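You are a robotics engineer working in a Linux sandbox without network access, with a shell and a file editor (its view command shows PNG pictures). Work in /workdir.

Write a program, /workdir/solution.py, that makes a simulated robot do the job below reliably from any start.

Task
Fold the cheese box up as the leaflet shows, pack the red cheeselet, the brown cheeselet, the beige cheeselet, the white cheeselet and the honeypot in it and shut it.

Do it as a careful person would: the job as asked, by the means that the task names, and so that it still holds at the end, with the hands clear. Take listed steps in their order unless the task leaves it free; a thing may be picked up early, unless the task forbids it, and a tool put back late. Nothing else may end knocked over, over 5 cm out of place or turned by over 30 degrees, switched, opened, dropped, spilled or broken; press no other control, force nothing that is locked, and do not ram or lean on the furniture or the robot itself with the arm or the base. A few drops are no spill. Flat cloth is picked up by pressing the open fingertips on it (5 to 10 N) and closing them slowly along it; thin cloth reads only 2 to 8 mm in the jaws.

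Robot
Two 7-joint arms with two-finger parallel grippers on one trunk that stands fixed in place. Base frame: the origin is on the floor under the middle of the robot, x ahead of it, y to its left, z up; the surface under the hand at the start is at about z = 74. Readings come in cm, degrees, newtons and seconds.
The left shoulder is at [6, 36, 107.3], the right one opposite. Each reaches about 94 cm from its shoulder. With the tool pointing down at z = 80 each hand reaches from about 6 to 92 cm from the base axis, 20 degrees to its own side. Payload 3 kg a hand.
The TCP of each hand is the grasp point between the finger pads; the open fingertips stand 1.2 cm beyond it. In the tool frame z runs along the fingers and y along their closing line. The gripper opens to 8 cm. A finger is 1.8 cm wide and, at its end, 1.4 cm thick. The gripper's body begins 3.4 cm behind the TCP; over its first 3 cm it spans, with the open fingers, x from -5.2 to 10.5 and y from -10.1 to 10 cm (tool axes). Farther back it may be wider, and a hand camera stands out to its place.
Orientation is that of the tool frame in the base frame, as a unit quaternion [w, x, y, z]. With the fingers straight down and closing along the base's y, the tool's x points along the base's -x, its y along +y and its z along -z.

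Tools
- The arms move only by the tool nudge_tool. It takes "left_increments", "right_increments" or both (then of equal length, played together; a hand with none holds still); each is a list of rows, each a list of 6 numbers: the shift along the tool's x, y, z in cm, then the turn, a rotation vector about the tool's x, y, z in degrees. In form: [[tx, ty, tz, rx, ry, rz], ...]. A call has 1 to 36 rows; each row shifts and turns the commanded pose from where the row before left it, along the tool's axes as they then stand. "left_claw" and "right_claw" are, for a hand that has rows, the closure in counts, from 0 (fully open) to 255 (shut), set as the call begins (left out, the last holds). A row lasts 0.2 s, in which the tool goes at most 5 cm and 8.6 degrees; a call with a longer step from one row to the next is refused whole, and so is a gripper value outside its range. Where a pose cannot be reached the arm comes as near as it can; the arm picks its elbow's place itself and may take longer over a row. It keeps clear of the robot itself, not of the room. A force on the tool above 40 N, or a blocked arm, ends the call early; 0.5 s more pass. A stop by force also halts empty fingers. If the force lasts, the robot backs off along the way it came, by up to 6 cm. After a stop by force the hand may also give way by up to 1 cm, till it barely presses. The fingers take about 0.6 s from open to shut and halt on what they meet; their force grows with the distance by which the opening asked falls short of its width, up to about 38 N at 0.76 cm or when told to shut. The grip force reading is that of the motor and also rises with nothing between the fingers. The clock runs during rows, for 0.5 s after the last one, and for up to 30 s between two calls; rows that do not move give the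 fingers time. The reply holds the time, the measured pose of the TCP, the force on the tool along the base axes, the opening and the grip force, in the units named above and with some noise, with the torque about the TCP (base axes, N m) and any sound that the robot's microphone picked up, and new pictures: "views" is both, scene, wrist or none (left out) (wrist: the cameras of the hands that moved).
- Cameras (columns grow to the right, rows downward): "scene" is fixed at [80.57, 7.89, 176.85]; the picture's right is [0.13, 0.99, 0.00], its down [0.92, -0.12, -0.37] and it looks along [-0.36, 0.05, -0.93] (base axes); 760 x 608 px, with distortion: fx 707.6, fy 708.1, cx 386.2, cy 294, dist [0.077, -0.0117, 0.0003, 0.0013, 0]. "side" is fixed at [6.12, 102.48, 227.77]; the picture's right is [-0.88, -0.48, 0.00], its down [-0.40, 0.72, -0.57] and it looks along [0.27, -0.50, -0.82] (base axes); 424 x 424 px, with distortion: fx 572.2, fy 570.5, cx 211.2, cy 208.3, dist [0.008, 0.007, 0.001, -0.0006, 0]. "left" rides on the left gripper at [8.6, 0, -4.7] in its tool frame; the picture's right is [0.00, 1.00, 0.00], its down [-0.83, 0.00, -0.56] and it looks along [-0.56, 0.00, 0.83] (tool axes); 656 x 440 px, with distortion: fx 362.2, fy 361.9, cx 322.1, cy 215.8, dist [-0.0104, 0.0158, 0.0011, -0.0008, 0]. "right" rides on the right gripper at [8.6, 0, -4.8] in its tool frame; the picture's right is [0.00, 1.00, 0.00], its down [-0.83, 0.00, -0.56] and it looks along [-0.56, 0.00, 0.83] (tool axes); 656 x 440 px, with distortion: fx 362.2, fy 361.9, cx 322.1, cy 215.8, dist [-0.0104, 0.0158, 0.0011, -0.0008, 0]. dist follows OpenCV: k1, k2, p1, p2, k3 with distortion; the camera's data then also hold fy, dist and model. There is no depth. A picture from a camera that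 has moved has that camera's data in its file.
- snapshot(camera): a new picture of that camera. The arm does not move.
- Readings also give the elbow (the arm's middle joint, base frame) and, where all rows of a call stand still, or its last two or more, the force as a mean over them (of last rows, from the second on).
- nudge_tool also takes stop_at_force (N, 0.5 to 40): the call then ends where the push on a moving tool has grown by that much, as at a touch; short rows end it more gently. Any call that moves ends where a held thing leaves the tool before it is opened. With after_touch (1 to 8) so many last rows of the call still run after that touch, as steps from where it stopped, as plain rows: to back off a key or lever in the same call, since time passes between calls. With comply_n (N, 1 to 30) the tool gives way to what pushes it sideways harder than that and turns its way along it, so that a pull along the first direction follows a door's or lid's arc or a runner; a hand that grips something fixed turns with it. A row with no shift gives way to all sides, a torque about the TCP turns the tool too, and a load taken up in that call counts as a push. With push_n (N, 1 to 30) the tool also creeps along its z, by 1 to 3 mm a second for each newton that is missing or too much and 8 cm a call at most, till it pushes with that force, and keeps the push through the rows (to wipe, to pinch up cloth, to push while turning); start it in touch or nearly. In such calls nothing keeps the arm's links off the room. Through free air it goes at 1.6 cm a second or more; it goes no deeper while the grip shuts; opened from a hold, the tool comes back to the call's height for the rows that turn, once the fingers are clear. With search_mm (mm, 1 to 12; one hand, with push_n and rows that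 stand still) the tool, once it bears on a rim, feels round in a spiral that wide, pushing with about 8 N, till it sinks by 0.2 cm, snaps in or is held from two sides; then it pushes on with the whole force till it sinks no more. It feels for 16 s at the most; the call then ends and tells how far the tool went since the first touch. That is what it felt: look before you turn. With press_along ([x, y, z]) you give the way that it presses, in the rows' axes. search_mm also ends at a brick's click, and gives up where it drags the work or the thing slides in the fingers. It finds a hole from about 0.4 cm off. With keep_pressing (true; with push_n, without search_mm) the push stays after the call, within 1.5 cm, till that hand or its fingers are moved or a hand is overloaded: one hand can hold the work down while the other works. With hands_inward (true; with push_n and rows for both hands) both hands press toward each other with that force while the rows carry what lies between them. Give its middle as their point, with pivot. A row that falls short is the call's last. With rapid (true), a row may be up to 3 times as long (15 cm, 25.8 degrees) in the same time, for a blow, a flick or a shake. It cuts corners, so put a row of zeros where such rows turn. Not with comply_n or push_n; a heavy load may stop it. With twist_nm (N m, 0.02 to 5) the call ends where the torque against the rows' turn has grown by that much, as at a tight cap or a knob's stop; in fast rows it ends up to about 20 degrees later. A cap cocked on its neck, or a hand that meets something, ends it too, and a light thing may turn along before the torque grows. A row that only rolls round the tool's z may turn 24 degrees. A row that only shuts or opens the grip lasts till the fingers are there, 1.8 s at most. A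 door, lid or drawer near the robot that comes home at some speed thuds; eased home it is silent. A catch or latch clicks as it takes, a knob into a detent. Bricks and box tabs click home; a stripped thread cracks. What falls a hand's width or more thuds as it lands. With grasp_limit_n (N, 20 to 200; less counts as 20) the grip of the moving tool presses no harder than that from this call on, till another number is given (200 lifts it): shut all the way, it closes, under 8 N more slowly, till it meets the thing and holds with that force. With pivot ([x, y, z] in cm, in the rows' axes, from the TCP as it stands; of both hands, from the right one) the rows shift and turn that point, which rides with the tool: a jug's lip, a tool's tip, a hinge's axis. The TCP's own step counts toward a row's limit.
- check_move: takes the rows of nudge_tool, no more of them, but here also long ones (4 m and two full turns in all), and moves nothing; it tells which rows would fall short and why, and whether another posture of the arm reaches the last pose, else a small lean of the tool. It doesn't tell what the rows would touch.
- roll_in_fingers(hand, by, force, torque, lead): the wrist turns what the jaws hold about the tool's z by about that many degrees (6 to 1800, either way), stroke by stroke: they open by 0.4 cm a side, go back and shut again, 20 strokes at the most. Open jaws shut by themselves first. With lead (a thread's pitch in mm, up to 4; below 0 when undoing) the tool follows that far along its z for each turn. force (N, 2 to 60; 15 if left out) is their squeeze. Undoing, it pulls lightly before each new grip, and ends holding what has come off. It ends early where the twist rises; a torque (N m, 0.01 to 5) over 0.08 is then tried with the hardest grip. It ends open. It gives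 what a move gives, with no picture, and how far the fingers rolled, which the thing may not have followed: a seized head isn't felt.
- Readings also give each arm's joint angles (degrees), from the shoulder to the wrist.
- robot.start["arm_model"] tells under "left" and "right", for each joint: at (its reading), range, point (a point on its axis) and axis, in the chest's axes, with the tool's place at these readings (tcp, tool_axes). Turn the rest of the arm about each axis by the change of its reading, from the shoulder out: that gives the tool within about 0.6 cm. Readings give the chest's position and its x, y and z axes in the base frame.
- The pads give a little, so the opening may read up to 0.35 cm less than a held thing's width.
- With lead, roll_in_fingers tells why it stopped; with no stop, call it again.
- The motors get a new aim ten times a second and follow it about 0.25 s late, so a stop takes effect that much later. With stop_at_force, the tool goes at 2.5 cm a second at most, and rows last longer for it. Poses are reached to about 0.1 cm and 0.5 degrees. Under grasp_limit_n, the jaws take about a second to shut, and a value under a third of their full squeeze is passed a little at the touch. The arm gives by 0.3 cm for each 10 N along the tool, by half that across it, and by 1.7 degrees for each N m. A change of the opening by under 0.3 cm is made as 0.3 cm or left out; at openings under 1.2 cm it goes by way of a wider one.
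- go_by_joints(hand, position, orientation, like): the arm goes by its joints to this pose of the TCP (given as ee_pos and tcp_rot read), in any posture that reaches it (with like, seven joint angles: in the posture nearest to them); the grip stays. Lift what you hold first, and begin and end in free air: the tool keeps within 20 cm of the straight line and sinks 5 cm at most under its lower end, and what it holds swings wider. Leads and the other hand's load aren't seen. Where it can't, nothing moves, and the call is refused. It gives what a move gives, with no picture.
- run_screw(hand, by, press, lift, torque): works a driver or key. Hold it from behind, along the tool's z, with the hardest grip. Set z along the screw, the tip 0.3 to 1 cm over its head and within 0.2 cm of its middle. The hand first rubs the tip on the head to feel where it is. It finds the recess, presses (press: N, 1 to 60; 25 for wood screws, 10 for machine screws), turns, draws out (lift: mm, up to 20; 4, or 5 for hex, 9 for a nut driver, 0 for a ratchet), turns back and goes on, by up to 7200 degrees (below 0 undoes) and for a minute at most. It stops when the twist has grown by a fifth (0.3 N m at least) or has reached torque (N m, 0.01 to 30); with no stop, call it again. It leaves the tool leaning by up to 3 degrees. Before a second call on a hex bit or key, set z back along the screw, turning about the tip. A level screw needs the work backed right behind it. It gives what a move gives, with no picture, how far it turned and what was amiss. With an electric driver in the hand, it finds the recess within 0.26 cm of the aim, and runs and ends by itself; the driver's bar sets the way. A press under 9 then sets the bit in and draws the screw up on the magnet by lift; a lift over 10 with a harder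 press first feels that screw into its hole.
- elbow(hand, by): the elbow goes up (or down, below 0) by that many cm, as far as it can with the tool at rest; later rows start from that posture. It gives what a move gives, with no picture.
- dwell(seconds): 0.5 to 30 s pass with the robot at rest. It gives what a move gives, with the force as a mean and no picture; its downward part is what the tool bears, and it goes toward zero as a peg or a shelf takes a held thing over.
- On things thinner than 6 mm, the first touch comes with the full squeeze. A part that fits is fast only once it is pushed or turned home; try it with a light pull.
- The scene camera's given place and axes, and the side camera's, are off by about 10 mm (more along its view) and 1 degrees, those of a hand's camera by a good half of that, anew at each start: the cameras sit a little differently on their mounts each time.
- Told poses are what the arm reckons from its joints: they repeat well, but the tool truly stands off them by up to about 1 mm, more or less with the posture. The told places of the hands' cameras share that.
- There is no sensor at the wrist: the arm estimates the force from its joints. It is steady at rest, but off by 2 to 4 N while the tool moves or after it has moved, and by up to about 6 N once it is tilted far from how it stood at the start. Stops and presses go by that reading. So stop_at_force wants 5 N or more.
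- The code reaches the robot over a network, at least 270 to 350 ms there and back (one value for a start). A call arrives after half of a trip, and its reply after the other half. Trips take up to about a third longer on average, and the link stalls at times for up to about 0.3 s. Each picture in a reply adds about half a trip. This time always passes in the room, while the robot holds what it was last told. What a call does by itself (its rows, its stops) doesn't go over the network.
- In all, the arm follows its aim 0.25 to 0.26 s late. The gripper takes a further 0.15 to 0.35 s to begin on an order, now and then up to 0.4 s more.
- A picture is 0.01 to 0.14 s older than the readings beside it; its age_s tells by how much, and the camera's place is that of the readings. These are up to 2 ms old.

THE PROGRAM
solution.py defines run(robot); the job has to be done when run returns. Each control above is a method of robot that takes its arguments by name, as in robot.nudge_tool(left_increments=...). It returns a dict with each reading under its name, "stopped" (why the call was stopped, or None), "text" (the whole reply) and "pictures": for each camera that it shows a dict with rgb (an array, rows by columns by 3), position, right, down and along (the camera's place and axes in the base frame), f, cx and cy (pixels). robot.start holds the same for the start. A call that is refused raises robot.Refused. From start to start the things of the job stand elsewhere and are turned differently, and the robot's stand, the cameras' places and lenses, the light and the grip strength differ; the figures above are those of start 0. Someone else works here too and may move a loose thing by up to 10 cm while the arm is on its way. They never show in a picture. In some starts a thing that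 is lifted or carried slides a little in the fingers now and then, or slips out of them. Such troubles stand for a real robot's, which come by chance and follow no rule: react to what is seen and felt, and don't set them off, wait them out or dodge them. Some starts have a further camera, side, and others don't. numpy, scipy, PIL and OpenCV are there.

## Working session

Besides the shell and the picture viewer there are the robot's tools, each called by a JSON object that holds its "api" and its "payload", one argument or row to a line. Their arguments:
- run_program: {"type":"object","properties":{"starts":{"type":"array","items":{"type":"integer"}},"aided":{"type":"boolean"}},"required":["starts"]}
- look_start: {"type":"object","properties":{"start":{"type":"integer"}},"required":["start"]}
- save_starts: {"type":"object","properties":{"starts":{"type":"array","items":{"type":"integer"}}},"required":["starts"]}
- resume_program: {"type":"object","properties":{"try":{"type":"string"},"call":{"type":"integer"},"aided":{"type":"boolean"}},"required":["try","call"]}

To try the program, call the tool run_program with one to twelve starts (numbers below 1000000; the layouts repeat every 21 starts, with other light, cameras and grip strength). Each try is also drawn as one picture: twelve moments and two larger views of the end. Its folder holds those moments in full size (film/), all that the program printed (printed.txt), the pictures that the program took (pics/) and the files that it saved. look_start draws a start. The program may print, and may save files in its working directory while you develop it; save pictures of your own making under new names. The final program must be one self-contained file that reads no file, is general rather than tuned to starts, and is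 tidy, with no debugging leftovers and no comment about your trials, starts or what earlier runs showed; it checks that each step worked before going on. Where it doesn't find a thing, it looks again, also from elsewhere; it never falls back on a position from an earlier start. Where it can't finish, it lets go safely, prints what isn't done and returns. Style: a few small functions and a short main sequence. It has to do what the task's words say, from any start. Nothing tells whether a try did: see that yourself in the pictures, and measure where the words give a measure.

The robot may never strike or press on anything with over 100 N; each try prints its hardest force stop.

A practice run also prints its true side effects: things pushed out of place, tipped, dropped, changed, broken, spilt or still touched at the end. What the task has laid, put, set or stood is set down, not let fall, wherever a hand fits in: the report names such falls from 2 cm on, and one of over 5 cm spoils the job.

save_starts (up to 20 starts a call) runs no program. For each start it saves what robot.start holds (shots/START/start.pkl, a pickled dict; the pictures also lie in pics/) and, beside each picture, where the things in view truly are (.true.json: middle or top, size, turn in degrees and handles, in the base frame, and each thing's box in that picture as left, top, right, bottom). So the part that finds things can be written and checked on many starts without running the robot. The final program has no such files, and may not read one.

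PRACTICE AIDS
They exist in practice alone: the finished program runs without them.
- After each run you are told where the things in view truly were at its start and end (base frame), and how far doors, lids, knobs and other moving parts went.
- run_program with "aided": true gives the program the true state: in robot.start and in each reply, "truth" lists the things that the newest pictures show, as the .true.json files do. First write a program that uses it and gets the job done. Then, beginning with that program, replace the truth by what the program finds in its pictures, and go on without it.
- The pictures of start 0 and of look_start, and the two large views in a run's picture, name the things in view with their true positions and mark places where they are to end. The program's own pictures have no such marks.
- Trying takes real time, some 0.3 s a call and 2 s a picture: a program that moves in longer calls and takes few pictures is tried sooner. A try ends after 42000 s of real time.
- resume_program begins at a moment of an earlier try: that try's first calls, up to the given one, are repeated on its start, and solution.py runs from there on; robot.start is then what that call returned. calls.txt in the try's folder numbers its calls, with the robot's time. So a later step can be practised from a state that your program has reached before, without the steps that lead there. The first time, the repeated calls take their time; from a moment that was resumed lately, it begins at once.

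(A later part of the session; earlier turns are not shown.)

```bash
cd /workdir && sed -n '418,450p' runs/100_start79/log.txt | cut -c1-260; echo; sed -n '352,368p' runs/100_start81/log.txt | cut -c1-220; echo;  sed -n '354,364p' runs/100_start75/log.txt | cut -c1-220; grep -h "left the tool" runs/09[7]_*/log.txt runs/100_*/log.txt runs/08[13]_*/log.txt| cut -c1-60
```

```text
#437 t1103 R 12 tip [-4.65 -8.88  8.95] err [-0.15 -0.08 -0.09] r0.2 F [ 0.7 -2.  -0.4] g2.98/0 q [-46  41  70 140 -85  42  91] oF [ 0.2  0.8 -1.6]  
#438 t1104 R 1 tip [-4.48 -8.75  6.49] err [ 0.02  0.06 -0.01] r0.2 F [1.  0.  1.5] g2.98/0 q [-43  45  66 138 -90  43  94] oF [ 0.2  0.2 -0.9]  
#439 t1106 R 4 tip [-4.53 -8.87  2.97] err [-0.03 -0.07 -0.03] r0.2 F [-0.3 -1.6  0.2] g2.98/0 q [-38  48  60 136 -96  42  97] oF [ 0.2 -0.4 -1.3]  
#440 t1107 R 1 tip [-4.52 -8.88  2.97] err [-0.02 -0.07 -0.03] r0.2 F [-0.5 -1.5  0.1] g0.96/31 q [-38  48  60 136 -96  42  97] oF [ 0.2 -0.5 -1.3]  
#441 t1110 L 11 tip [10.8  23.88  6.93] err [-0.09  0.08 -0.08] r0.7 F [ 0.2  0.7 -0.5] g7.01/0 q [ -39   66   67  100  -62   71 -134] oF [0.2 0.3 0. ]  
#442 t1112 L 2 tip [11.01 23.72  1.53] err [ 0.11 -0.08  0.03] r0.4 F [ 0.8 -0.5  0.2] g7.01/0 q [ -37   71   63   98  -66   67 -132] oF [-0.9  0.6 -0.4]  
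#443 t1114 L 14 tip [10.95 23.78  0.41] err [ 0.04 -0.02  0.91] r0.3 F [0.5 0.  2.3] g7.01/0 q [ -37   72   62   98  -67   66 -132] oF [-0.7  0.3 -0.2] STOP stopped in row 11 (left hand): the force on the tool changed by as much as was asked; the commanded pos
#444 t1116 L 4 tip [10.95 23.77  0.37] err [ 0.   -0.01 -0.04] r0.3 F [-1.4  1.6 14.5] g7.01/0 q [ -37   72   62   98  -67   66 -132] oF [ 0.7  1.2 -0.3]  
#445 t1118 L 4 tip [10.95 23.77  0.37] err [ 0.03 -0.04 -0.04] r0.3 F [-1.5  1.7 15. ] g7.01/0 q [ -37   72   62   98  -67   66 -132] oF [-0.   0.9 -0.2]  
#446 t1119 L 4 tip [10.95 23.77  0.37] err [ 0.06 -0.07 -0.04] r0.3 F [-1.6  1.6 14.7] g7.01/0 q [ -37   72   62   98  -67   66 -132] oF [ 0.1  1.4 -0.2]  
#447 t1122 R 34 tip [-3.61 -8.87  5.7 ] err [-8.69 -0.07 -6.76] r43.6 F [ 0.5  0.3 -0.9] g0.00/24 q [-42  50  66 133 -73  48  78] oF [ 0.1  0.2 13.9] STOP stopped in row 9 (right hand): the held thing left the tool; the commanded pose is now the measured one 
#448 t1123 R 1 tip [-3.55 -8.77  5.84] err [0.01 0.03 0.06] r0.2 F [-0.5 -0.  -0.8] g0.00/24 q [-42  50  66 132 -73  48  78] oF [-0.4  0.7 14.6]  
#449 t1124 L 2 tip [10.81 23.84  1.28] err [-0.14  0.08 -0.59] r0.3 F [ 0.5 -0.5 -1.1] g7.01/0 q [ -37   70   62   99  -66   66 -132] oF [ 0.1 -0.2 -1.1]  
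#450 t1125 L 2 tip [10.83 23.85  7.02] err [0.02 0.01 0.01] r0.0 F [ 0.4 -0.3 -3.1] g7.01/0 q [ -40   66   68  101  -63   70 -132] oF [-0.9  0.8  0.5]  
#451 t1127 R 6 tip [-3.74 -8.59  5.4 ] err [0.82 0.21 2.41] r2.8 F [ 1.5 -0.5  0.4] g0.00/24 q [-40  45  63 136 -86  41  90] oF [ 0.4 -0.4 -1. ] STOP stopped in row 6 (right hand): the force on the tool passed its limit at 56 N (the readings are from after the
RES PRINT To fold the panel ('wing', 1): the right hand fell short (stopped in row 6 (right hand): the force on the tool passed its limit at 56 N (the readings are from after the stop); the commanded pose is now the measured one).
#452 t1129 L 6 tip [11.51 23.94 12.02] err [0.05 0.08 0.05] r0.0 F [ 0.7 -0.3 -2.3] g7.01/0 q [ -41   63   71  100  -59   74 -134] oF [ 1.3 -0.7  2.4]  
#453 t1131 R 1 tip [-3.67 -8.6   5.36] err [ 0.07 -0.01 -0.04] r0.1 F [0.8 0.  2.6] g1.47/0 q [-40  45  62 136 -86  41  90] oF [ 0.7 -0.3 -2.1]  
#454 t1132 R 5 tip [-4.79 -8.67 10.11] err [ 0.01 -0.08 -0.18] r0.2 F [ 1.   1.  -1.5] g1.50/0 q [-47  40  72 140 -78  42  86] oF [ 1.5  0.2 -1.5]  
#455 t1135 L 3 tip [11.49 23.86 23.96] err [ 0.03 -0.   -0.05] r0.0 F [ 0.2  0.1 -0.9] g7.01/0 q [ -44   55   80   97  -51   83 -136] oF [ 0.6 -0.6 -1. ]  
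#456 t1138 L 11 tip [-1.92 36.8  29.96] err [ 0.   -0.03 -0.04] r0.2 F [ 2.4 -0.5 -2.6] g8.00/0 q [-99  38 111 132 -38  69 -57] oF [ 0.3 -1.3  0.2]  
#457 t1139 R 4 tip [-4.87 -8.6  23.9 ] err [-0.09 -0.01 -0.13] r0.2 F [ 0.6  1.4 -1.4] g1.50/0 q [-69  39 103 140 -59  56  73] oF [ 1.8 -0.1 -1.9]  
#458 t1142 R 12 tip [  0.18 -29.12  29.96] err [-0.08  0.02 -0.04] r0.2 F [-0.5  0.2 -1.7] g8.00/0 q [-86  67 110 130 -60  89 -42] oF [ 0.5  0.5 -2. ]  
RES look #461 t1144 [53.4 -4.2 -1.3] err [-0.2  0.  -0.3]  TO=92(-3) w+=-0(+2) 
RES > start_wing 1
#462 t1153 R 11 tip [-4.36 -8.81  8.9 ] err [ 0.13 -0.01 -0.14] r0.4 F [ 0.3 -0.7  0.4] g3.01/0 q [-17  19  40 142 -65  19  83] oF [ 1.3  0.1 -0.4]  
#463 t1154 R 1 tip [-4.55 -8.73  6.51] err [-0.04  0.07  0.01] r0.4 F [-0.2  0.1  1.2] g3.01/0 q [-14  23  36 140 -72  19  88] oF [ 1.3  0.  -0.8]  
#464 t1156 R 4 tip [-4.55 -8.76  3.05] err [-0.04  0.03  0.05] r0.4 F [ 0.8 -1.1  1.7] g3.01/0 q [-11  29  32 137 -82  19  96] oF [ 0.4 -0.5 -0.4]  
#465 t1158 R 1 tip [-4.55 -8.78  3.04] err [-0.04  0.02  0.04] r0.3 F [ 0.7 -1.4  1.3] g0.96/31 q [-11  29  32 137 -82  20  96] oF [ 0.4 -0.5 -0.4]  
#466 t1162 L 11 tip [10.95 23.92  7.11] err [0.05 0.12 0.1 ] r0.3 F [ 0.9 -0.5 -1. ] g7.01/0 q [ -39   64   66  102  -61   69 -132] oF [-0.7  0.4  0.1]  
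#467 t1163 L 2 tip [10.86 23.73  1.5 ] err [-0.04 -0.06  0.  ] r0.3 F [ 0.6 -0.6 -0.1] g7.01/0 q [ -37   69   62  100  -65   65 -132] oF [-0.6  0.6 -0.4]  
#468 t1166 L 14 tip [10.92 23.78  0.42] err [ 0.02 -0.01  0.92] r0.2 F [ 1.9 -0.2  0.8] g7.01/0 q [ -36   70   61   99  -65   64 -132] oF [-0.4  0.7 -0.3] STOP stopped in row 11 (left hand): the force on the tool changed by as much as was asked; the commanded 
#469 t1168 L 4 tip [10.93 23.78  0.38] err [ 0.    0.   -0.04] r0.4 F [ 0.4  0.6 13.3] g6.98/0 q [ -36   70   60  100  -65   64 -132] oF [ 0.2  1.1 -0.5]  

#371 t951 L 10 tip [-12.45  -5.97   7.91] err [ 0.04  0.03 -0.09] r0.6 F [ 0.2 -1.8  0.7] g0.00/25 q [-40  36  69 143 -61  39  -5] oF [-1.   0.3 13.6]  
#372 t952 L 2 tip [-12.55  -5.96   3.63] err [-0.05  0.04  0.03] r0.4 F [-0.7  1.1  3.1] g0.00/24 q [-32  41  59 141 -69  37  -1] oF [-0.9 -0.6 12.6]  
#373 t957 L 18 tip [-10.06  -5.95   3.66] err [-0.15  0.05  0.06] r0.3 F [-5.  -1.2  0. ] g0.00/25 q [-32  42  58 138 -67  38  -4] oF [-1.3  0.1 14.4]  
#374 t958 L 3 tip [-11.48  -5.96   3.64] err [-0.08  0.04  0.04] r0.3 F [-1.  -1.   4.3] g0.00/24 q [-32  41  59 140 -68  37  -2] oF [-1.4  0.1 14.4]  
#375 t960 L 4 tip [-11.5   -5.95  12.12] err [-0.09  0.05  0.12] r0.3 F [-0.1  0.1 -0.4] g0.00/25 q [-48  34  79 143 -53  43 -11] oF [-1.6  0.8 14.3]  
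#376 t963 L 11 tip [  0.08 -23.73  12.03] err [0.09 0.07 0.03] r0.7 F [-2.1 -0.6 -0.1] g3.30/0 q [-62  21  68 142 -35  36  40] oF [-1.7  0.1 14.8]  
#377 t965 L 5 tip [ -0.01 -23.71   1.33] err [-0.02  0.08 -0.11] r0.5 F [-1.4 -0.6  1.2] g3.30/0 q [-40  35  41 137 -58  26  56] oF [-1.5  0.4 12.6]  
#379 t974 L 38 tip [ 0.02 -9.14  5.6 ] err [0.01 0.02 0.3 ] r0.8 F [-3.2 -3.2  9.6] g3.28/0 q [-28  37  49 129 -50  35  65] oF [-1.4  0.6 14.5]  
#380 t976 L 5 tip [ 0.02 -9.06  5.33] err [0.01 0.05 0.83] r1.0 F [-5.4 -5.9 24.7] g3.22/0 q [-28  37  48 129 -50  35  65] oF [-0.7  0.4 13.6]  
#381 t978 L 8 tip [ 0.13 -8.87  5.37] err [ 0.12 -0.76  2.07] r1.3 F [-1.4 -1.9  5.6] g3.28/0 q [-27  37  48 129 -50  34  64] oF [1.9 2.4 3.6] STOP stopped in row 5 (left hand): the force on the tool passed its limit at 
#382 t981 L 12 tip [ 0.03 -7.98  3.41] err [0.03 0.15 0.11] r0.4 F [1.1 0.  8.3] g2.99/1 q [-23  40  45 126 -52  35  67] oF [0.5 2.8 5.9]  
#383 t984 L 9 tip [-0.06 -7.99  1.54] err [-0.06  0.04 -0.06] r0.3 F [0.9 1.7 4.8] g3.00/1 q [-21  42  42 126 -54  34  69] oF [0.4 2.3 5.6]  
#384 t985 R 2 tip [ 0.19 15.49  1.71] err [ 0.09  0.02 -0.06] r0.3 F [ 0.   2.7 -0.3] g8.00/0 q [-22  48  47 118 -58  40  58] oF [0.2 0.2 3.9]  
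#385 t986 R 3 tip [ 0.19 15.56 12.97] err [-0.01  0.07 -0.03] r0.2 F [ 1.8  0.5 -1.6] g8.00/0 q [-32  37  61 122 -45  48  51] oF [-1.2 -1.4  2.9]  
#386 t988 L 3 tip [ 0.02 -8.25  1.43] err [0.02 0.14 0.23] r0.6 F [-2.7  1.5 11.7] g2.35/10 q [-23  44  44 124 -50  36  64] oF [ 1.7  1.5 -1.2]  
#387 t990 L 2 tip [ 0.06 -8.53  1.45] err [0.06 0.15 0.25] r1.1 F [-2.8  4.3  9.5] g1.88/29 q [-24  44  44 124 -50  36  63] oF [ 1.7  1.4 -1.3]  
#388 t992 L 4 tip [ 0.06 -8.78  1.43] err [0.06 0.03 0.23] r0.5 F [-3.1  0.9 10.3] g1.37/29 q [-29  45  46 127 -51  30  61] oF [ 1.1  1.5 -1.4]  

#374 t989 L 11 tip [  0.   -23.1    6.95] err [-0.    0.08 -0.05] r0.3 F [-0.3  0.7  1.1] g3.25/0 q [-46  26  52 142 -45  29  43] oF [-1.5  0.6 15.4]  
#375 t991 L 3 tip [ -0.04 -23.21   0.58] err [-0.03 -0.03 -0.02] r0.1 F [-0.5  0.9  0.9] g3.25/0 q [-36  35  39 137 -58  25  52] oF [-1.6  0.9 15.4]  
#376 t992 L 2 tip [ -0.03 -23.2    0.33] err [-0.02 -0.02  0.01] r0.1 F [0.  1.2 0.7] g3.25/0 q [-36  36  38 137 -58  25  52] oF [-0.9  0.6 14.2]  
#377 t995 L 16 tip [  0.   -23.16   0.  ] err [0.01 0.02 0.48] r0.1 F [ 0.2 -0.   1.8] g3.25/0 q [-35  36  38 137 -59  25  53] oF [-1.7 -0.8  0.5] STOP stopped in row 9 (left hand): the force on the tool passed its limit
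#378 t996 L 1 tip [ -0.02 -23.18   0.07] err [-0.02 -0.02 -0.03] r0.0 F [-0.5  0.6  1.9] g3.25/0 q [-36  36  38 137 -59  25  53] oF [-1.4 -1.1 -0.2]  
#379 t999 L 11 tip [  0.02 -21.52   0.03] err [ 0.01  0.04 -0.07] r0.0 F [-1.1 -0.9  0. ] g3.25/0 q [-33  36  38 136 -58  25  54] oF [-1.3 -0.7  0.2]  
RES PRINT To fold the panel front: the fingers did not meet the card's edge.
#380 t1000 L 1 tip [  0.01 -21.52   0.03] err [ 0.    0.04 -0.07] r0.0 F [-0.5 -0.5  0.9] g4.74/0 q [-33  36  38 136 -58  25  54] oF [-0.9 -1.   0.2]  
#381 t1002 L 6 tip [ -0.02 -21.53   5.07] err [-0.04  0.03 -0.03] r0.0 F [ 0.1 -0.1  0.2] g4.74/0 q [-40  29  47 140 -48  28  47] oF [-1.1 -0.7  0.1]  
#382 t1004 R 2 tip [ 0.08 15.55  1.74] err [ 0.01 -0.   -0.01] r0.2 F [-0.4 -1.1 -0.7] g7.97/0 q [-29  46  51 128 -65  38  71] oF [0.  0.  0.3]  
#383 t1005 R 5 tip [-0.02 15.56  6.68] err [-0.07  0.   -0.06] r0.0 F [-0.9 -0.5 -0.1] g7.97/0 q [-35  41  59 131 -58  42  68] oF [0.  0.6 0.5]  
#22 t54 L 10 tip [57.25 36.85  4.91] err [ 0.24 -0.14 -0.09]
RES PRINT To push the blank to its place: the left hand fell
#722 t1876 L 9 tip [ 29.64 -22.9    4.86] err [ 9.09 -0.51 -
RES PRINT To pack the brown cheeselet: the left hand fell sh
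#645 t1662 L 5 tip [ 16.35 -54.36   7.07] err [-0.05 -0.08 -
RES PRINT To pack the brown cheeselet: the left hand fell sh
#48 t102 L 3 tip [  1.48 -31.72   4.88] err [ 0.08  0.02 -0.
RES PRINT To push the blank to its place: the left hand fell
#687 t1772 L 5 tip [ -8.26 -48.09   5.66] err [-0.17 -0.09 -
RES PRINT To pack the beige cheeselet: the left hand fell sh
#627 t1645 R 5 tip [ 27.56 -18.49   7.96] err [-0.    0.03 -
RES PRINT To pack the honeypot: the right hand fell short (s
#447 t1122 R 34 tip [-3.61 -8.87  5.7 ] err [-8.69 -0.07 -6.
#713 t1819 R 25 tip [ 19.12 -25.48   7.99] err [ 23.01 -29.3
RES PRINT To pack the white cheeselet: the right hand fell s
#92 t216 R 2 tip [16.8  41.26  5.03] err [-0.01 -0.04  0.03]
RES PRINT To push the blank to its place: the right hand fel
#669 t1737 L 24 tip [  9.26 -38.12   8.05] err [  5.35 -42.0
RES PRINT To pack the beige cheeselet: the left hand fell sh
#700 t1807 R 62 tip [ 9.96 46.14  8.02] err [13.71 42.3  -0.
RES PRINT To pack the white cheeselet: the right hand fell s
#696 t1774 L 19 tip [ -0.37 -10.02   7.45] err [ 3.52 -6.1  
RES PRINT To pack the brown cheeselet: the left hand fell sh
#803 t1997 R 5 tip [28.63 35.26  7.31] err [-0.02  0.11 -0.1
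RES PRINT To pack the honeypot: the right hand fell short (s
#608 t1634 L 17 tip [  0.97 -32.87   7.46] err [ -2.89 -28.9
RES PRINT To pack the red cheeselet: the left hand fell shor
#593 t1518 L 5 tip [-9.41 51.18  7.48] err [-0.07  0.07 -0.0
RES PRINT To pack the red cheeselet: the left hand fell shor
#661 t1679 R 5 tip [  9.61 -32.99   7.48] err [ 0.05 -0.07 -
RES PRINT To pack the white cheeselet: the right hand fell s
#41 t83 R 3 tip [32.99  2.94  3.15] err [ 0.07 -0.07  0.65] 
RES PRINT To push the blank to its place: the right hand fel
```

```bash
cd /workdir && sed -n '1,230p' src/2_see*
```

```text
# The blank: each panel's parent and its corners (u, v) while flat. The first two corners are its hinge.
CARD = 0.3
PANELS = {"base": (None, [(-8.65, -9.15), (8.65, -9.15), (8.65, 9.15), (-8.65, 9.15)])}
for _name, _parent, _start, _end, _half, _tip in (
        ("front", "base", -9.15, -14.06, 8.7, 8.7), ("top", "front", -14.06, -14.75, 8.5, 8.5),
        ("inner", "top", -14.75, -19.5, 8.35, 8.1), ("back", "base", 9.15, 14.06, 8.5, 8.5),
        ("lid", "back", 14.06, 31.37, 8.2, 8.2), ("flap", "lid", 31.37, 35.35, 7.65, 6.5)):
    PANELS[_name] = _parent, [(-_half, _start), (_half, _start), (_tip, _end), (-_tip, _end)]
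for _s in (-1, 1):
    PANELS["side", _s] = "base", [(8.65 * _s, -8.8), (8.65 * _s, 8.8), (13.5 * _s, 8.8), (13.5 * _s, -8.8)]
    for _e, _end in ((-1, 14.7), (1, 14.45)):
        PANELS["ear", _s, _e] = ("side", _s), [(u * _s, v * _e) for u, v in (
            (8.85, 8.8), (13.35, 8.8), (13.35, _end - 1.8), (12.35, _end), (8.85, _end))]
    PANELS["wing", _s] = "lid", [(u * _s, v) for u, v in (
        (8.2, 30.6), (8.2, 14.7), (9.8, 15.4), (11.15, 16.9), (12.2, 19.1), (12.2, 29.1))]
ROLLED = dict.fromkeys(["front", "top", "inner", ("side", -1), ("side", 1), ("ear", -1, -1), ("ear", 1, -1)], 89.0)
SHUT = {"back": 88.0, "lid": 92.0, "flap": 88.0}


def rim_points(corners):
    """Points along a panel's rim, each with the rim's direction there, the panel lying to its left."""
    corners = np.c_[corners, np.zeros(len(corners))]
    if np.cross(corners[1] - corners[0], corners[2] - corners[1])[2] < 0:
        corners = corners[::-1]
    points = []
    for first, last in zip(corners, np.roll(corners, -1, 0)):
        length = np.linalg.norm(last - first)
        count = max(1, int(length / 0.6))
        points += [(first + (last - first) * (i + 0.5) / count, (last - first) / length) for i in range(count)]
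    return np.array(points)


RIMS = {name: rim_points(corners) for name, (_, corners) in PANELS.items()}


class Box(Frame):
    """Where the box lies and how far each panel is folded up from its parent."""

    def __init__(self, x, y, yaw, hand=1, angle=None):
        super().__init__(x, y, yaw, hand)
        self.angle = angle or dict.fromkeys(PANELS, 0.0)
        self.placed = {"base": (self.axes, self.point(CARD / 2 * UP))}
        for name, (parent, corners) in list(PANELS.items())[1:]:
            first, second, third = np.c_[corners[:3], np.zeros(3)]
            axis = (second - first) / np.linalg.norm(second - first)
            spin = turn(axis, self.angle[name] * np.sign(np.cross(axis, third - first)[2]))
            axes, origin = self.placed[parent]
            self.placed[name] = axes @ spin, origin + axes @ (first - spin @ first)

    def changed(self, by=(0, 0, 0), angle=()):
        return Box(self.x + by[0], self.y + by[1], self.yaw + by[2], self.hand, {**self.angle, **dict(angle)})

    def loose(self):
        """The hinges that can still give, and whose angles show in the outline."""
        return branch(["back"]) + ([] if self.angle["front"] > 80 else ["front", ("side", -1), ("side", 1)])

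    def slope(self):
        return self.angle["back"] + self.angle["lid"]

    def on(self, name, flat):
        """Where points of the flat blank are now."""
        axes, origin = self.placed[name]
        return origin + np.asarray(flat, float) @ axes.T

    def corners(self, name):
        flat = np.array(PANELS[name][1])
        return self.on(name, np.vstack([np.c_[flat, np.full(len(flat), z)] for z in (-CARD / 2, CARD / 2)]))

    def rims(self):
        """All rim points, and at each the rim's direction, the way out of the panel and the panel's normal."""
        parts = []
        for name, rim in RIMS.items():
            axes = self.placed[name][0]
            parts.append([self.on(name, rim[:, 0]), rim[:, 1] @ axes.T, np.cross(rim[:, 1], UP) @ axes.T,
                          np.tile(axes[:, 2], (len(rim), 1))])
        return np.concatenate(parts, axis=1)

    def hides(self, points, eye):
        """Which of these points lie behind a panel, seen from the eye."""
        hidden = np.zeros(len(points), bool)
        for name, (axes, origin) in self.placed.items():
            ends, start = (points - origin) @ axes, (eye - origin) @ axes
            crossing = ends + (start - ends) * ends[:, 2:] / (ends[:, 2:] - start[2] + 1e-9)
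            out = np.cross(RIMS[name][:, 1], UP)
            inside = (crossing @ out.T < np.sum(out * RIMS[name][:, 0], 1)).all(1)
            hidden |= inside & (ends[:, 2] * np.sign(start[2]) < -0.05)
        return hidden


def branch(hinges):
    """These panels and all that hang on them, parents first."""
    names = []
    for name, (parent, _) in PANELS.items():
        if name in hinges or parent in names:
            names.append(name)
    return names


def sample(image, pixels):
    """The image's values at these pixels (rows of points); NaN outside it."""
    return cv2.remap(image, np.float32(pixels), None, cv2.INTER_LINEAR, borderValue=(np.nan,) * 4)


class View:
    """A picture from a hand's camera, with its colours taken relative to the table's."""

    def __init__(self, hand, picture, tool, gap):
        self.hand, self.picture = hand, picture
        self.shape = picture["rgb"].shape[:2]
        rgb = cv2.GaussianBlur(np.float32(picture["rgb"]), (0, 0), 0.8) + 3
        rgb[self.fingers(tool, gap)] = np.nan
        colour = np.log(rgb / rgb[..., 1:2])
        colour[..., 1] = np.log(rgb[..., 1])
        table = (colour[..., 0] < -0.07) & (colour[..., 2] > colour[..., 0] + 0.08)
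        usual = np.median(colour[table], axis=0)
        self.colour = colour - usual
        self.warmth = (rgb[..., 0] - np.exp(usual[0] - usual[2]) * rgb[..., 2]) / np.exp(usual[1])
        self.card = np.nan_to_num(np.clip(6 * self.colour[..., 0] - 1.3, -1, 1))

    def fingers(self, tool, gap):
        mask = np.zeros(self.shape, np.uint8)
        for side in (-1, 1):
            corners = [(x, side * (gap / 2 + y), z) for z, thick in ((1.6, 2.0), (-2.6, 3.4))
                       for x in (-1.6, 1.6) for y in (-0.5, thick)]
            pixels = self.project(tool[0] + np.array(corners) @ tool[1].T)
            cv2.fillConvexPoly(mask, cv2.convexHull(np.int32(pixels)), 1)
        return mask > 0

    def camera(self, mount=None):
        mount = self.hand.mount if mount is None else mount
        axes = np.column_stack([self.picture[key] for key in ("right", "down", "along")])
        return self.picture["position"] + axes @ mount[:3], axes @ turn(mount[3:], 1)

    def project(self, points, mount=None):
        position, axes = self.camera(mount)
        x, y, z = np.moveaxis((points - position) @ axes, -1, 0)
        x, y = (np.clip(value / np.maximum(z, 0.1), -2, 2) for value in (x, y))
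        lens = self.picture
        k1, k2, p1, p2, k3 = lens.get("dist", [0] * 5)
        r = np.minimum(x * x + y * y, 1.5)
        gain = 1 + r * (k1 + r * (k2 + r * k3))
        return np.stack([lens["cx"] + lens["f"] * (x * gain + 2 * p1 * x * y + p2 * (r + 2 * x * x)),
                         lens["cy"] + lens.get("fy", lens["f"]) * (y * gain + 2 * p2 * x * y + p1 * (r + 2 * y * y))], -1)

    def mask(self, box):
        mask = np.zeros(self.shape, np.uint8)
        for name in PANELS:
            cv2.fillConvexPoly(mask, cv2.convexHull(np.int32(16 * self.project(box.corners(name)))), 1, shift=4)
        return np.float32(mask)

    def rims(self, rims, mount=None):
        """The rim points in the picture, at the card's outer face, and the way out of their panel."""
        point, along, out, normal = rims
        pixel, ahead, outside, face = self.project(
            np.array([point, point + 0.1 * along, point + 0.1 * out, point + CARD / 2 * normal]), mount)
        across = (ahead - pixel)[:, ::-1] * [1, -1]
        across /= np.linalg.norm(across, axis=1, keepdims=True) + 1e-9
        across *= np.sign(np.sum(across * (outside - pixel), 1, keepdims=True))
        return pixel + across * np.abs(np.sum(across * (face - pixel), 1, keepdims=True)), across

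    def agreement(self, box):
        """How well the box's silhouette covers the card in the picture, and its rims lie on steps in brightness."""
        rims = box.rims()
        pixel, across = self.rims(rims[:, ~box.hides(rims[0], self.camera()[0])])
        inside, outside = sample(self.colour[..., 1], pixel + np.multiply.outer([-2, 2], across))
        return np.sum(self.mask(box) * self.card) / 40 + np.nansum(np.minimum(np.abs(inside - outside) / 0.3, 1) - 0.4)

    def outline(self, box, reach):
        """Follows the box's outline against the table: which rim points show there, and where."""
        pixel, across = self.rims(box.rims())
        ray = lambda steps: pixel[:, None] + across[:, None] * np.asarray(steps)[:, None]
        free = (sample(self.mask(box), ray([2, 3.5, 5])) < 0.1).all(1)
        steps = np.arange(-reach - 2, reach + 2.1, 0.5)
        warmth = sample(self.warmth, ray(steps))
        fall = np.nan_to_num(warmth[:, :-6] - warmth[:, 6:]) * (warmth[:, 6:] < 0.5 * warmth[:, :-6])
        best = np.argmax(fall[:, 1:-1], 1) + 1
        before, peak, after = (fall[np.arange(len(fall)), best + i] for i in (-1, 0, 1))
        found = free & (peak > 0.12) & (peak >= before) & (peak >= after) & np.isfinite(warmth).all(1)
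        offset = steps[best + 3] + 0.25 * (after - before) / np.maximum(2 * peak - before - after, 1e-6)
        return found, (pixel + across * offset[:, None])[found], across[found], free & np.isfinite(warmth).all(1)


def fit(box, views, hinges=(), calibrate=False, reaches=(10, 5, 2.5)):
    """Moves the box, these hinges and, if asked, the cameras on their mounts till the outline fits."""
    hands = list(dict.fromkeys(view.hand for view in views)) if calibrate else []
    for reach in reaches:
        seen = [view.outline(box, reach) for view in views]

        def moved(values):
            return box.changed(values[:3], {name: box.angle[name] + by for name, by in zip(hinges, values[3:])})

        def errors(values):
            rims, mounts = moved(values).rims(), dict(zip(hands, values[3 + len(hinges):].reshape(-1, 6)))
            misses = [np.sum((view.rims(rims[:, found], mounts.get(view.hand))[0] - pixel) * across, 1)
                      for view, (found, pixel, across, _) in zip(views, seen)]
            return np.concatenate([*misses, values[:3] * 0.1, values[3:3 + len(hinges)] * 0.2, values[3 + len(hinges):]])

        start = np.concatenate([np.zeros(3 + len(hinges)), *[hand.mount for hand in hands]])
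        values = least_squares(errors, start, loss="soft_l1", f_scale=reach / 5, max_nfev=8).x
        for hand, mount in zip(hands, values[3 + len(hinges):].reshape(-1, 6)):
            hand.mount = mount
        good = np.sum(np.abs(errors(values)[:-len(values)]) < 1.5) / max(1, sum(part[3].sum() for part in seen))
        box = moved(values)
    return box, good


def grid(height, low=(12, -90), high=(120, 90), step=0.5):
    x, y = np.meshgrid(np.arange(low[0], high[0], step), np.arange(low[1], high[1], step), indexing="ij")
    return np.dstack([x, y, np.full_like(x, TABLE + height)])


def locate(box, views, turns):
    """Searches the whole table for the box's silhouette, turned by one of these angles."""
    cells, best = grid(CARD), (-np.inf, box)
    cards = [np.pad(np.nan_to_num(sample(view.card, view.project(cells))), 100) for view in views]
    for turned in (box.changed((0, 0, angle)) for angle in turns):
        scores = 0
        for view, card in zip(views, cards):
            shape, eye = np.zeros((201, 201), np.uint8), view.camera()[0]
            for name in PANELS:
                rays = turned.corners(name) - eye
                shadow = eye + rays * (TABLE + CARD - eye[2]) / rays[:, 2:] - box.origin
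                cv2.fillConvexPoly(shape, cv2.convexHull(np.int32(np.round(shadow[:, 1::-1] * 2 + 100))), 1)
            pattern = 4.0 * shape - 3 * cv2.dilate(shape, np.ones((7, 7))) - 0.7 * cv2.erode(shape, np.ones((9, 9)))
            scores += cv2.matchTemplate(card, np.float32(pattern), cv2.TM_CCORR)
        _, score, _, (j, i) = cv2.minMaxLoc(scores)
        if score > best[0]:
            best = score, Box(*cells[i, j, :2], turned.yaw, box.hand, box.angle)
```

```bash
cd /workdir && sed -n '230,370p' src/2_see*; cat dev/build
```

```text
            best = score, Box(*cells[i, j, :2], turned.yaw, box.hand, box.angle)
    return best[1]


def agreement(box, views):
    return sum(view.agreement(box) for view in views)


def swing(box, views, name):
    """Tries this hinge at all angles, and keeps the one that agrees best with the pictures."""
    start = box.angle[name]
    score = lambda angle: agreement(box.changed(angle={name: angle}), views) - 0.05 * abs(angle - start)
    rough = max([start, *range(-24, 125, 4)], key=score)
    return box.changed(angle={name: max(rough + np.arange(-2, 2.1), key=score)})


def follow(box, views, hinges):
    """Finds the box again after a step that was to bring these hinges to these angles."""
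    turns = range(-8, 9, 2) if hinges else range(-45, 46, 3)
    guesses = [locate(locate(guess, views, turns), views, [0]) for guess in (box, box.changed(angle=hinges))]
    box = max((fit(guess, views, guess.loose(), reaches=(8, 4))[0] for guess in guesses), key=lambda guess: agreement(guess, views))
    for name in branch(hinges):
        box = swing(box, views, name)
    return fit(box, views, box.loose(), reaches=(4, 2.5))


# Each item's radius and height, and the colours of two rings round its label, taken relative to the label's.
ITEMS = {"red cheeselet": (2.6, 2.3, (0.52, -0.77, -0.12), (0.46, -0.95, -0.1)),
         "brown cheeselet": (2.6, 2.3, (0.23, -0.5, -0.27), (0.2, -0.73, -0.24)),
         "beige cheeselet": (2.6, 2.3, (0.06, -0.13, -0.15), (0.01, -0.44, -0.12)),
         "white cheeselet": (2.6, 2.3, (-0.01, -0.03, 0), (-0.07, -0.34, 0)),
         "honeypot": (2.15, 3.0, (0.07, -0.28, -0.32), (-0.06, -0.82, -0.12))}
POT = "honeypot"
WHITE = (0.28, 0.58, -0.07)


def likeness(colour, usual, leeway=1.0):
    return np.nan_to_num(np.exp(-np.sum(((colour - usual) / (leeway * np.array([0.14, 0.45, 0.13]))) ** 2, -1)))


def item_scores(view, name, low, high, step):
    """How well this item's white label and the rings round it fit at each cell of a grid."""
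    radius, height, border, flank = ITEMS[name]
    cells = grid(height, low, high, step)
    colour, foot = (sample(view.colour, view.project(cells - drop * UP)) for drop in (0, height))
    distance = step * np.hypot(*(np.indices((2 * int(4 / step) + 1,) * 2) - int(4 / step)))

    def mean(image, inner, outer):
        ring = np.float32(np.clip(np.minimum(distance - inner, outer - distance) / step + 0.5, 0, 1))
        return cv2.filter2D(np.nan_to_num(np.float32(image)), -1, ring / ring.sum())

    white, label = likeness(colour, WHITE), mean(colour, -1, 1.4)
    beyond = np.where(np.isnan(colour[..., 0]), 0.35, np.minimum(white, likeness(np.where(np.isnan(foot), colour, foot), WHITE)))
    alone = mean(white, -1, 1.4) - 3 * mean(beyond, radius + 0.3, radius + 1.3)
    return (alone * mean(colour[..., 0] > 0.12, 1.6, 2) ** 2 * likeness(mean(colour, 1.6, 2.1) - label, border, [1.4, 0.8, 1.5])
            * likeness(mean(colour, 2.2, 2.5) - label, flank, [1.3, 0.7, 1.2]))


def find_items(views, last, middle=(66, 0), reach=(54, 90), step=0.3):
    """Where the items show in a part of the table, each near its last place if it has one. The best match chooses first."""
    low, high = np.subtract(middle, reach), np.add(middle, reach)
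    cells, found = grid(0, low, high, step)[..., :2], {}
    scores = {name: np.max([item_scores(view, name, low, high, step) for view in views], 0).clip(0) for name in ITEMS}
    scores["white cheeselet"] **= 2     # it has to match well, since a corner of paper resembles it
    for name, place in last.items():
        scores[name][np.linalg.norm(cells - place, axis=-1) > 13] = 0
    while scores:
        name = max(scores, key=lambda name: scores[name].max())
        score = scores.pop(name)
        if score.max() > 0.25:
            found[name] = cells.reshape(-1, 2)[score.argmax()]
            for rest in scores.values():
                rest[np.linalg.norm(cells - found[name], axis=-1) < 4] = 0
    return found


def find_lying(views, items, middle=(66, 0), reach=(54, 90)):
    """Where the honeypot lies on its side and which way its gold lid points, if it shows so."""
    radius, cells, best = ITEMS[POT][0], grid(3, np.subtract(middle, reach), np.add(middle, reach), 0.3), (0.3, None)
    free = np.all([np.linalg.norm(cells[..., :2] - items[name], axis=-1) > 4 for name in items if name != POT], 0)
    for view in views:
        red, _, blue = np.moveaxis(np.nan_to_num(view.colour), -1, 0)
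        vivid, tint = np.clip((red - blue - 0.4) / 0.3, 0, 1), (red + blue - 0.04) / 0.2
        amber, gold = vivid * np.clip(tint, 0, 1), vivid * np.clip(-tint, 0, 1)
        near = [cv2.blur(np.nan_to_num(sample(image, view.project(cells))), (11, 11)) for image in (amber, gold)]
        rough = cells.reshape(-1, 3)[np.argmax(near[0] * near[1] * free)]
        places, sight = grid(radius, rough[:2] - 2.4, rough[:2] + 2.5, 0.2).reshape(-1, 1, 3), view.camera()[0] - rough
        for lid in (turn(UP, angle) @ U for angle in range(0, 360, 4)):
            ring = np.array([turn(lid, angle) @ UP for angle in range(-120, 121, 10)])
            ring = radius * ring[ring @ sight > 0.1 * np.linalg.norm(sight)]
            body, band = (np.mean([np.nan_to_num(sample(image, view.project(places + ring + step * lid))) for step in steps], (0, 2))
                          for image, steps in ((amber, (-1.3, -0.8, -0.2, 0.4)), (gold, (1.0, 1.3))))
            if np.max(body * band) > best[0]:
                best = np.max(body * band), (places[np.argmax(body * band), 0, :2], lid)
    return best[1]


def label_shows(views, place, height):
    """Whether the white label of an item shows at this place."""
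    cells = grid(height, place - 1.2, place + 1.25, 0.1)
    return np.mean([likeness(sample(view.colour, view.project(cells)), WHITE, [1, 1.5, 1]) for view in views]) > 0.45


def centred(view, name, place):
    """The middle of an item's outline against the table."""
    radius, height = ITEMS[name][:2]
    for _ in range(3):
        cells = grid(0.6 * height, place - 4, place + 4.05, 0.1)
        inside = np.linalg.norm(cells[..., :2] - place, axis=-1) < radius + 0.8
        place = cells[inside & (sample(view.colour, view.project(cells))[..., 0] > 0.12)][:, :2].mean(0)
    return place


class Table:
    """A map of the table: its near edge, its bare part, and how far each cell is from what stands at its back."""

    def __init__(self, views, blank, items):
        cells = grid(0, step=1)
        self.cells = cells[..., :2]
        bare = np.any([likeness(sample(view.colour, view.project(cells)), 0, [0.8, 1.5, 0.6]) > 0.3 for view in views], 0)
        bare = cv2.morphologyEx(np.uint8(bare), cv2.MORPH_OPEN, np.ones((3, 3))) > 0
        x, middle = cells[..., 0], np.abs(cells[0, :, 1]) < 30
        self.edge = np.percentile(x[np.argmax(bare, 0), 0][middle], 30)
        u, v, _ = np.moveaxis(blank.local(cells), -1, 0)
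        bare |= (np.abs(u) < 15) & (v > -21) & (v < 37) & (x > self.edge)
        for place in items.values():
            bare |= np.linalg.norm(self.cells - place, axis=-1) < 6
        bare = cv2.morphologyEx(np.uint8(bare), cv2.MORPH_CLOSE, np.ones((5, 5)))
        self.far = x[(bare == 0) & middle & (x > self.edge + 25)].min(initial=x.max())
        self.margin = cv2.distanceTransform(bare, cv2.DIST_L2, 5)
        self.room = cv2.distanceTransform(bare | (x < self.far - 3), cv2.DIST_L2, 5)

    def room_at(self, points):
        i, j = np.clip(np.round(points[:, :2] - self.cells[0, 0]), 0, np.array(self.room.shape) - 1).astype(int).T
        return self.room[i, j]


VIEWPOINTS = (40, 30, 46), (52, 22, 42), (32, 42, 46)


class Bench:
#!/usr/bin/env python3
# dev/build [aid|truth] [try call] [extra.py]
import sys,glob,pickle,zlib,base64,py_compile,os
os.chdir('/workdir')
a=sys.argv[1:]
s=''.join(open(f).read() for f in sorted(glob.glob('src/[1-9]*.py')))
if a:
    s+=open('dev/aid.py').read()+'USE_TRUTH[0] = %s\n'%(a[0]=='truth')
    extra=[x for x in a if x.endswith('.py')]; a=[x for x in a if not x.endswith('.py')]
    if len(a)>1:
        S=pickle.load(open(glob.glob('runs/%s*'%a[1])[0]+'/states.pkl','rb')); n=int(a[2])
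        s+='import zlib, base64\nRESUME = pickle.loads(zlib.decompress(base64.b64decode(%r)))\n'%base64.b64encode(zlib.compress(pickle.dumps(dict(S[n],n=n,table=S['table']))))
    for x in extra: s+=open(x).read()
open('solution.py','w').write(s); py_compile.compile('solution.py',doraise=True)
```

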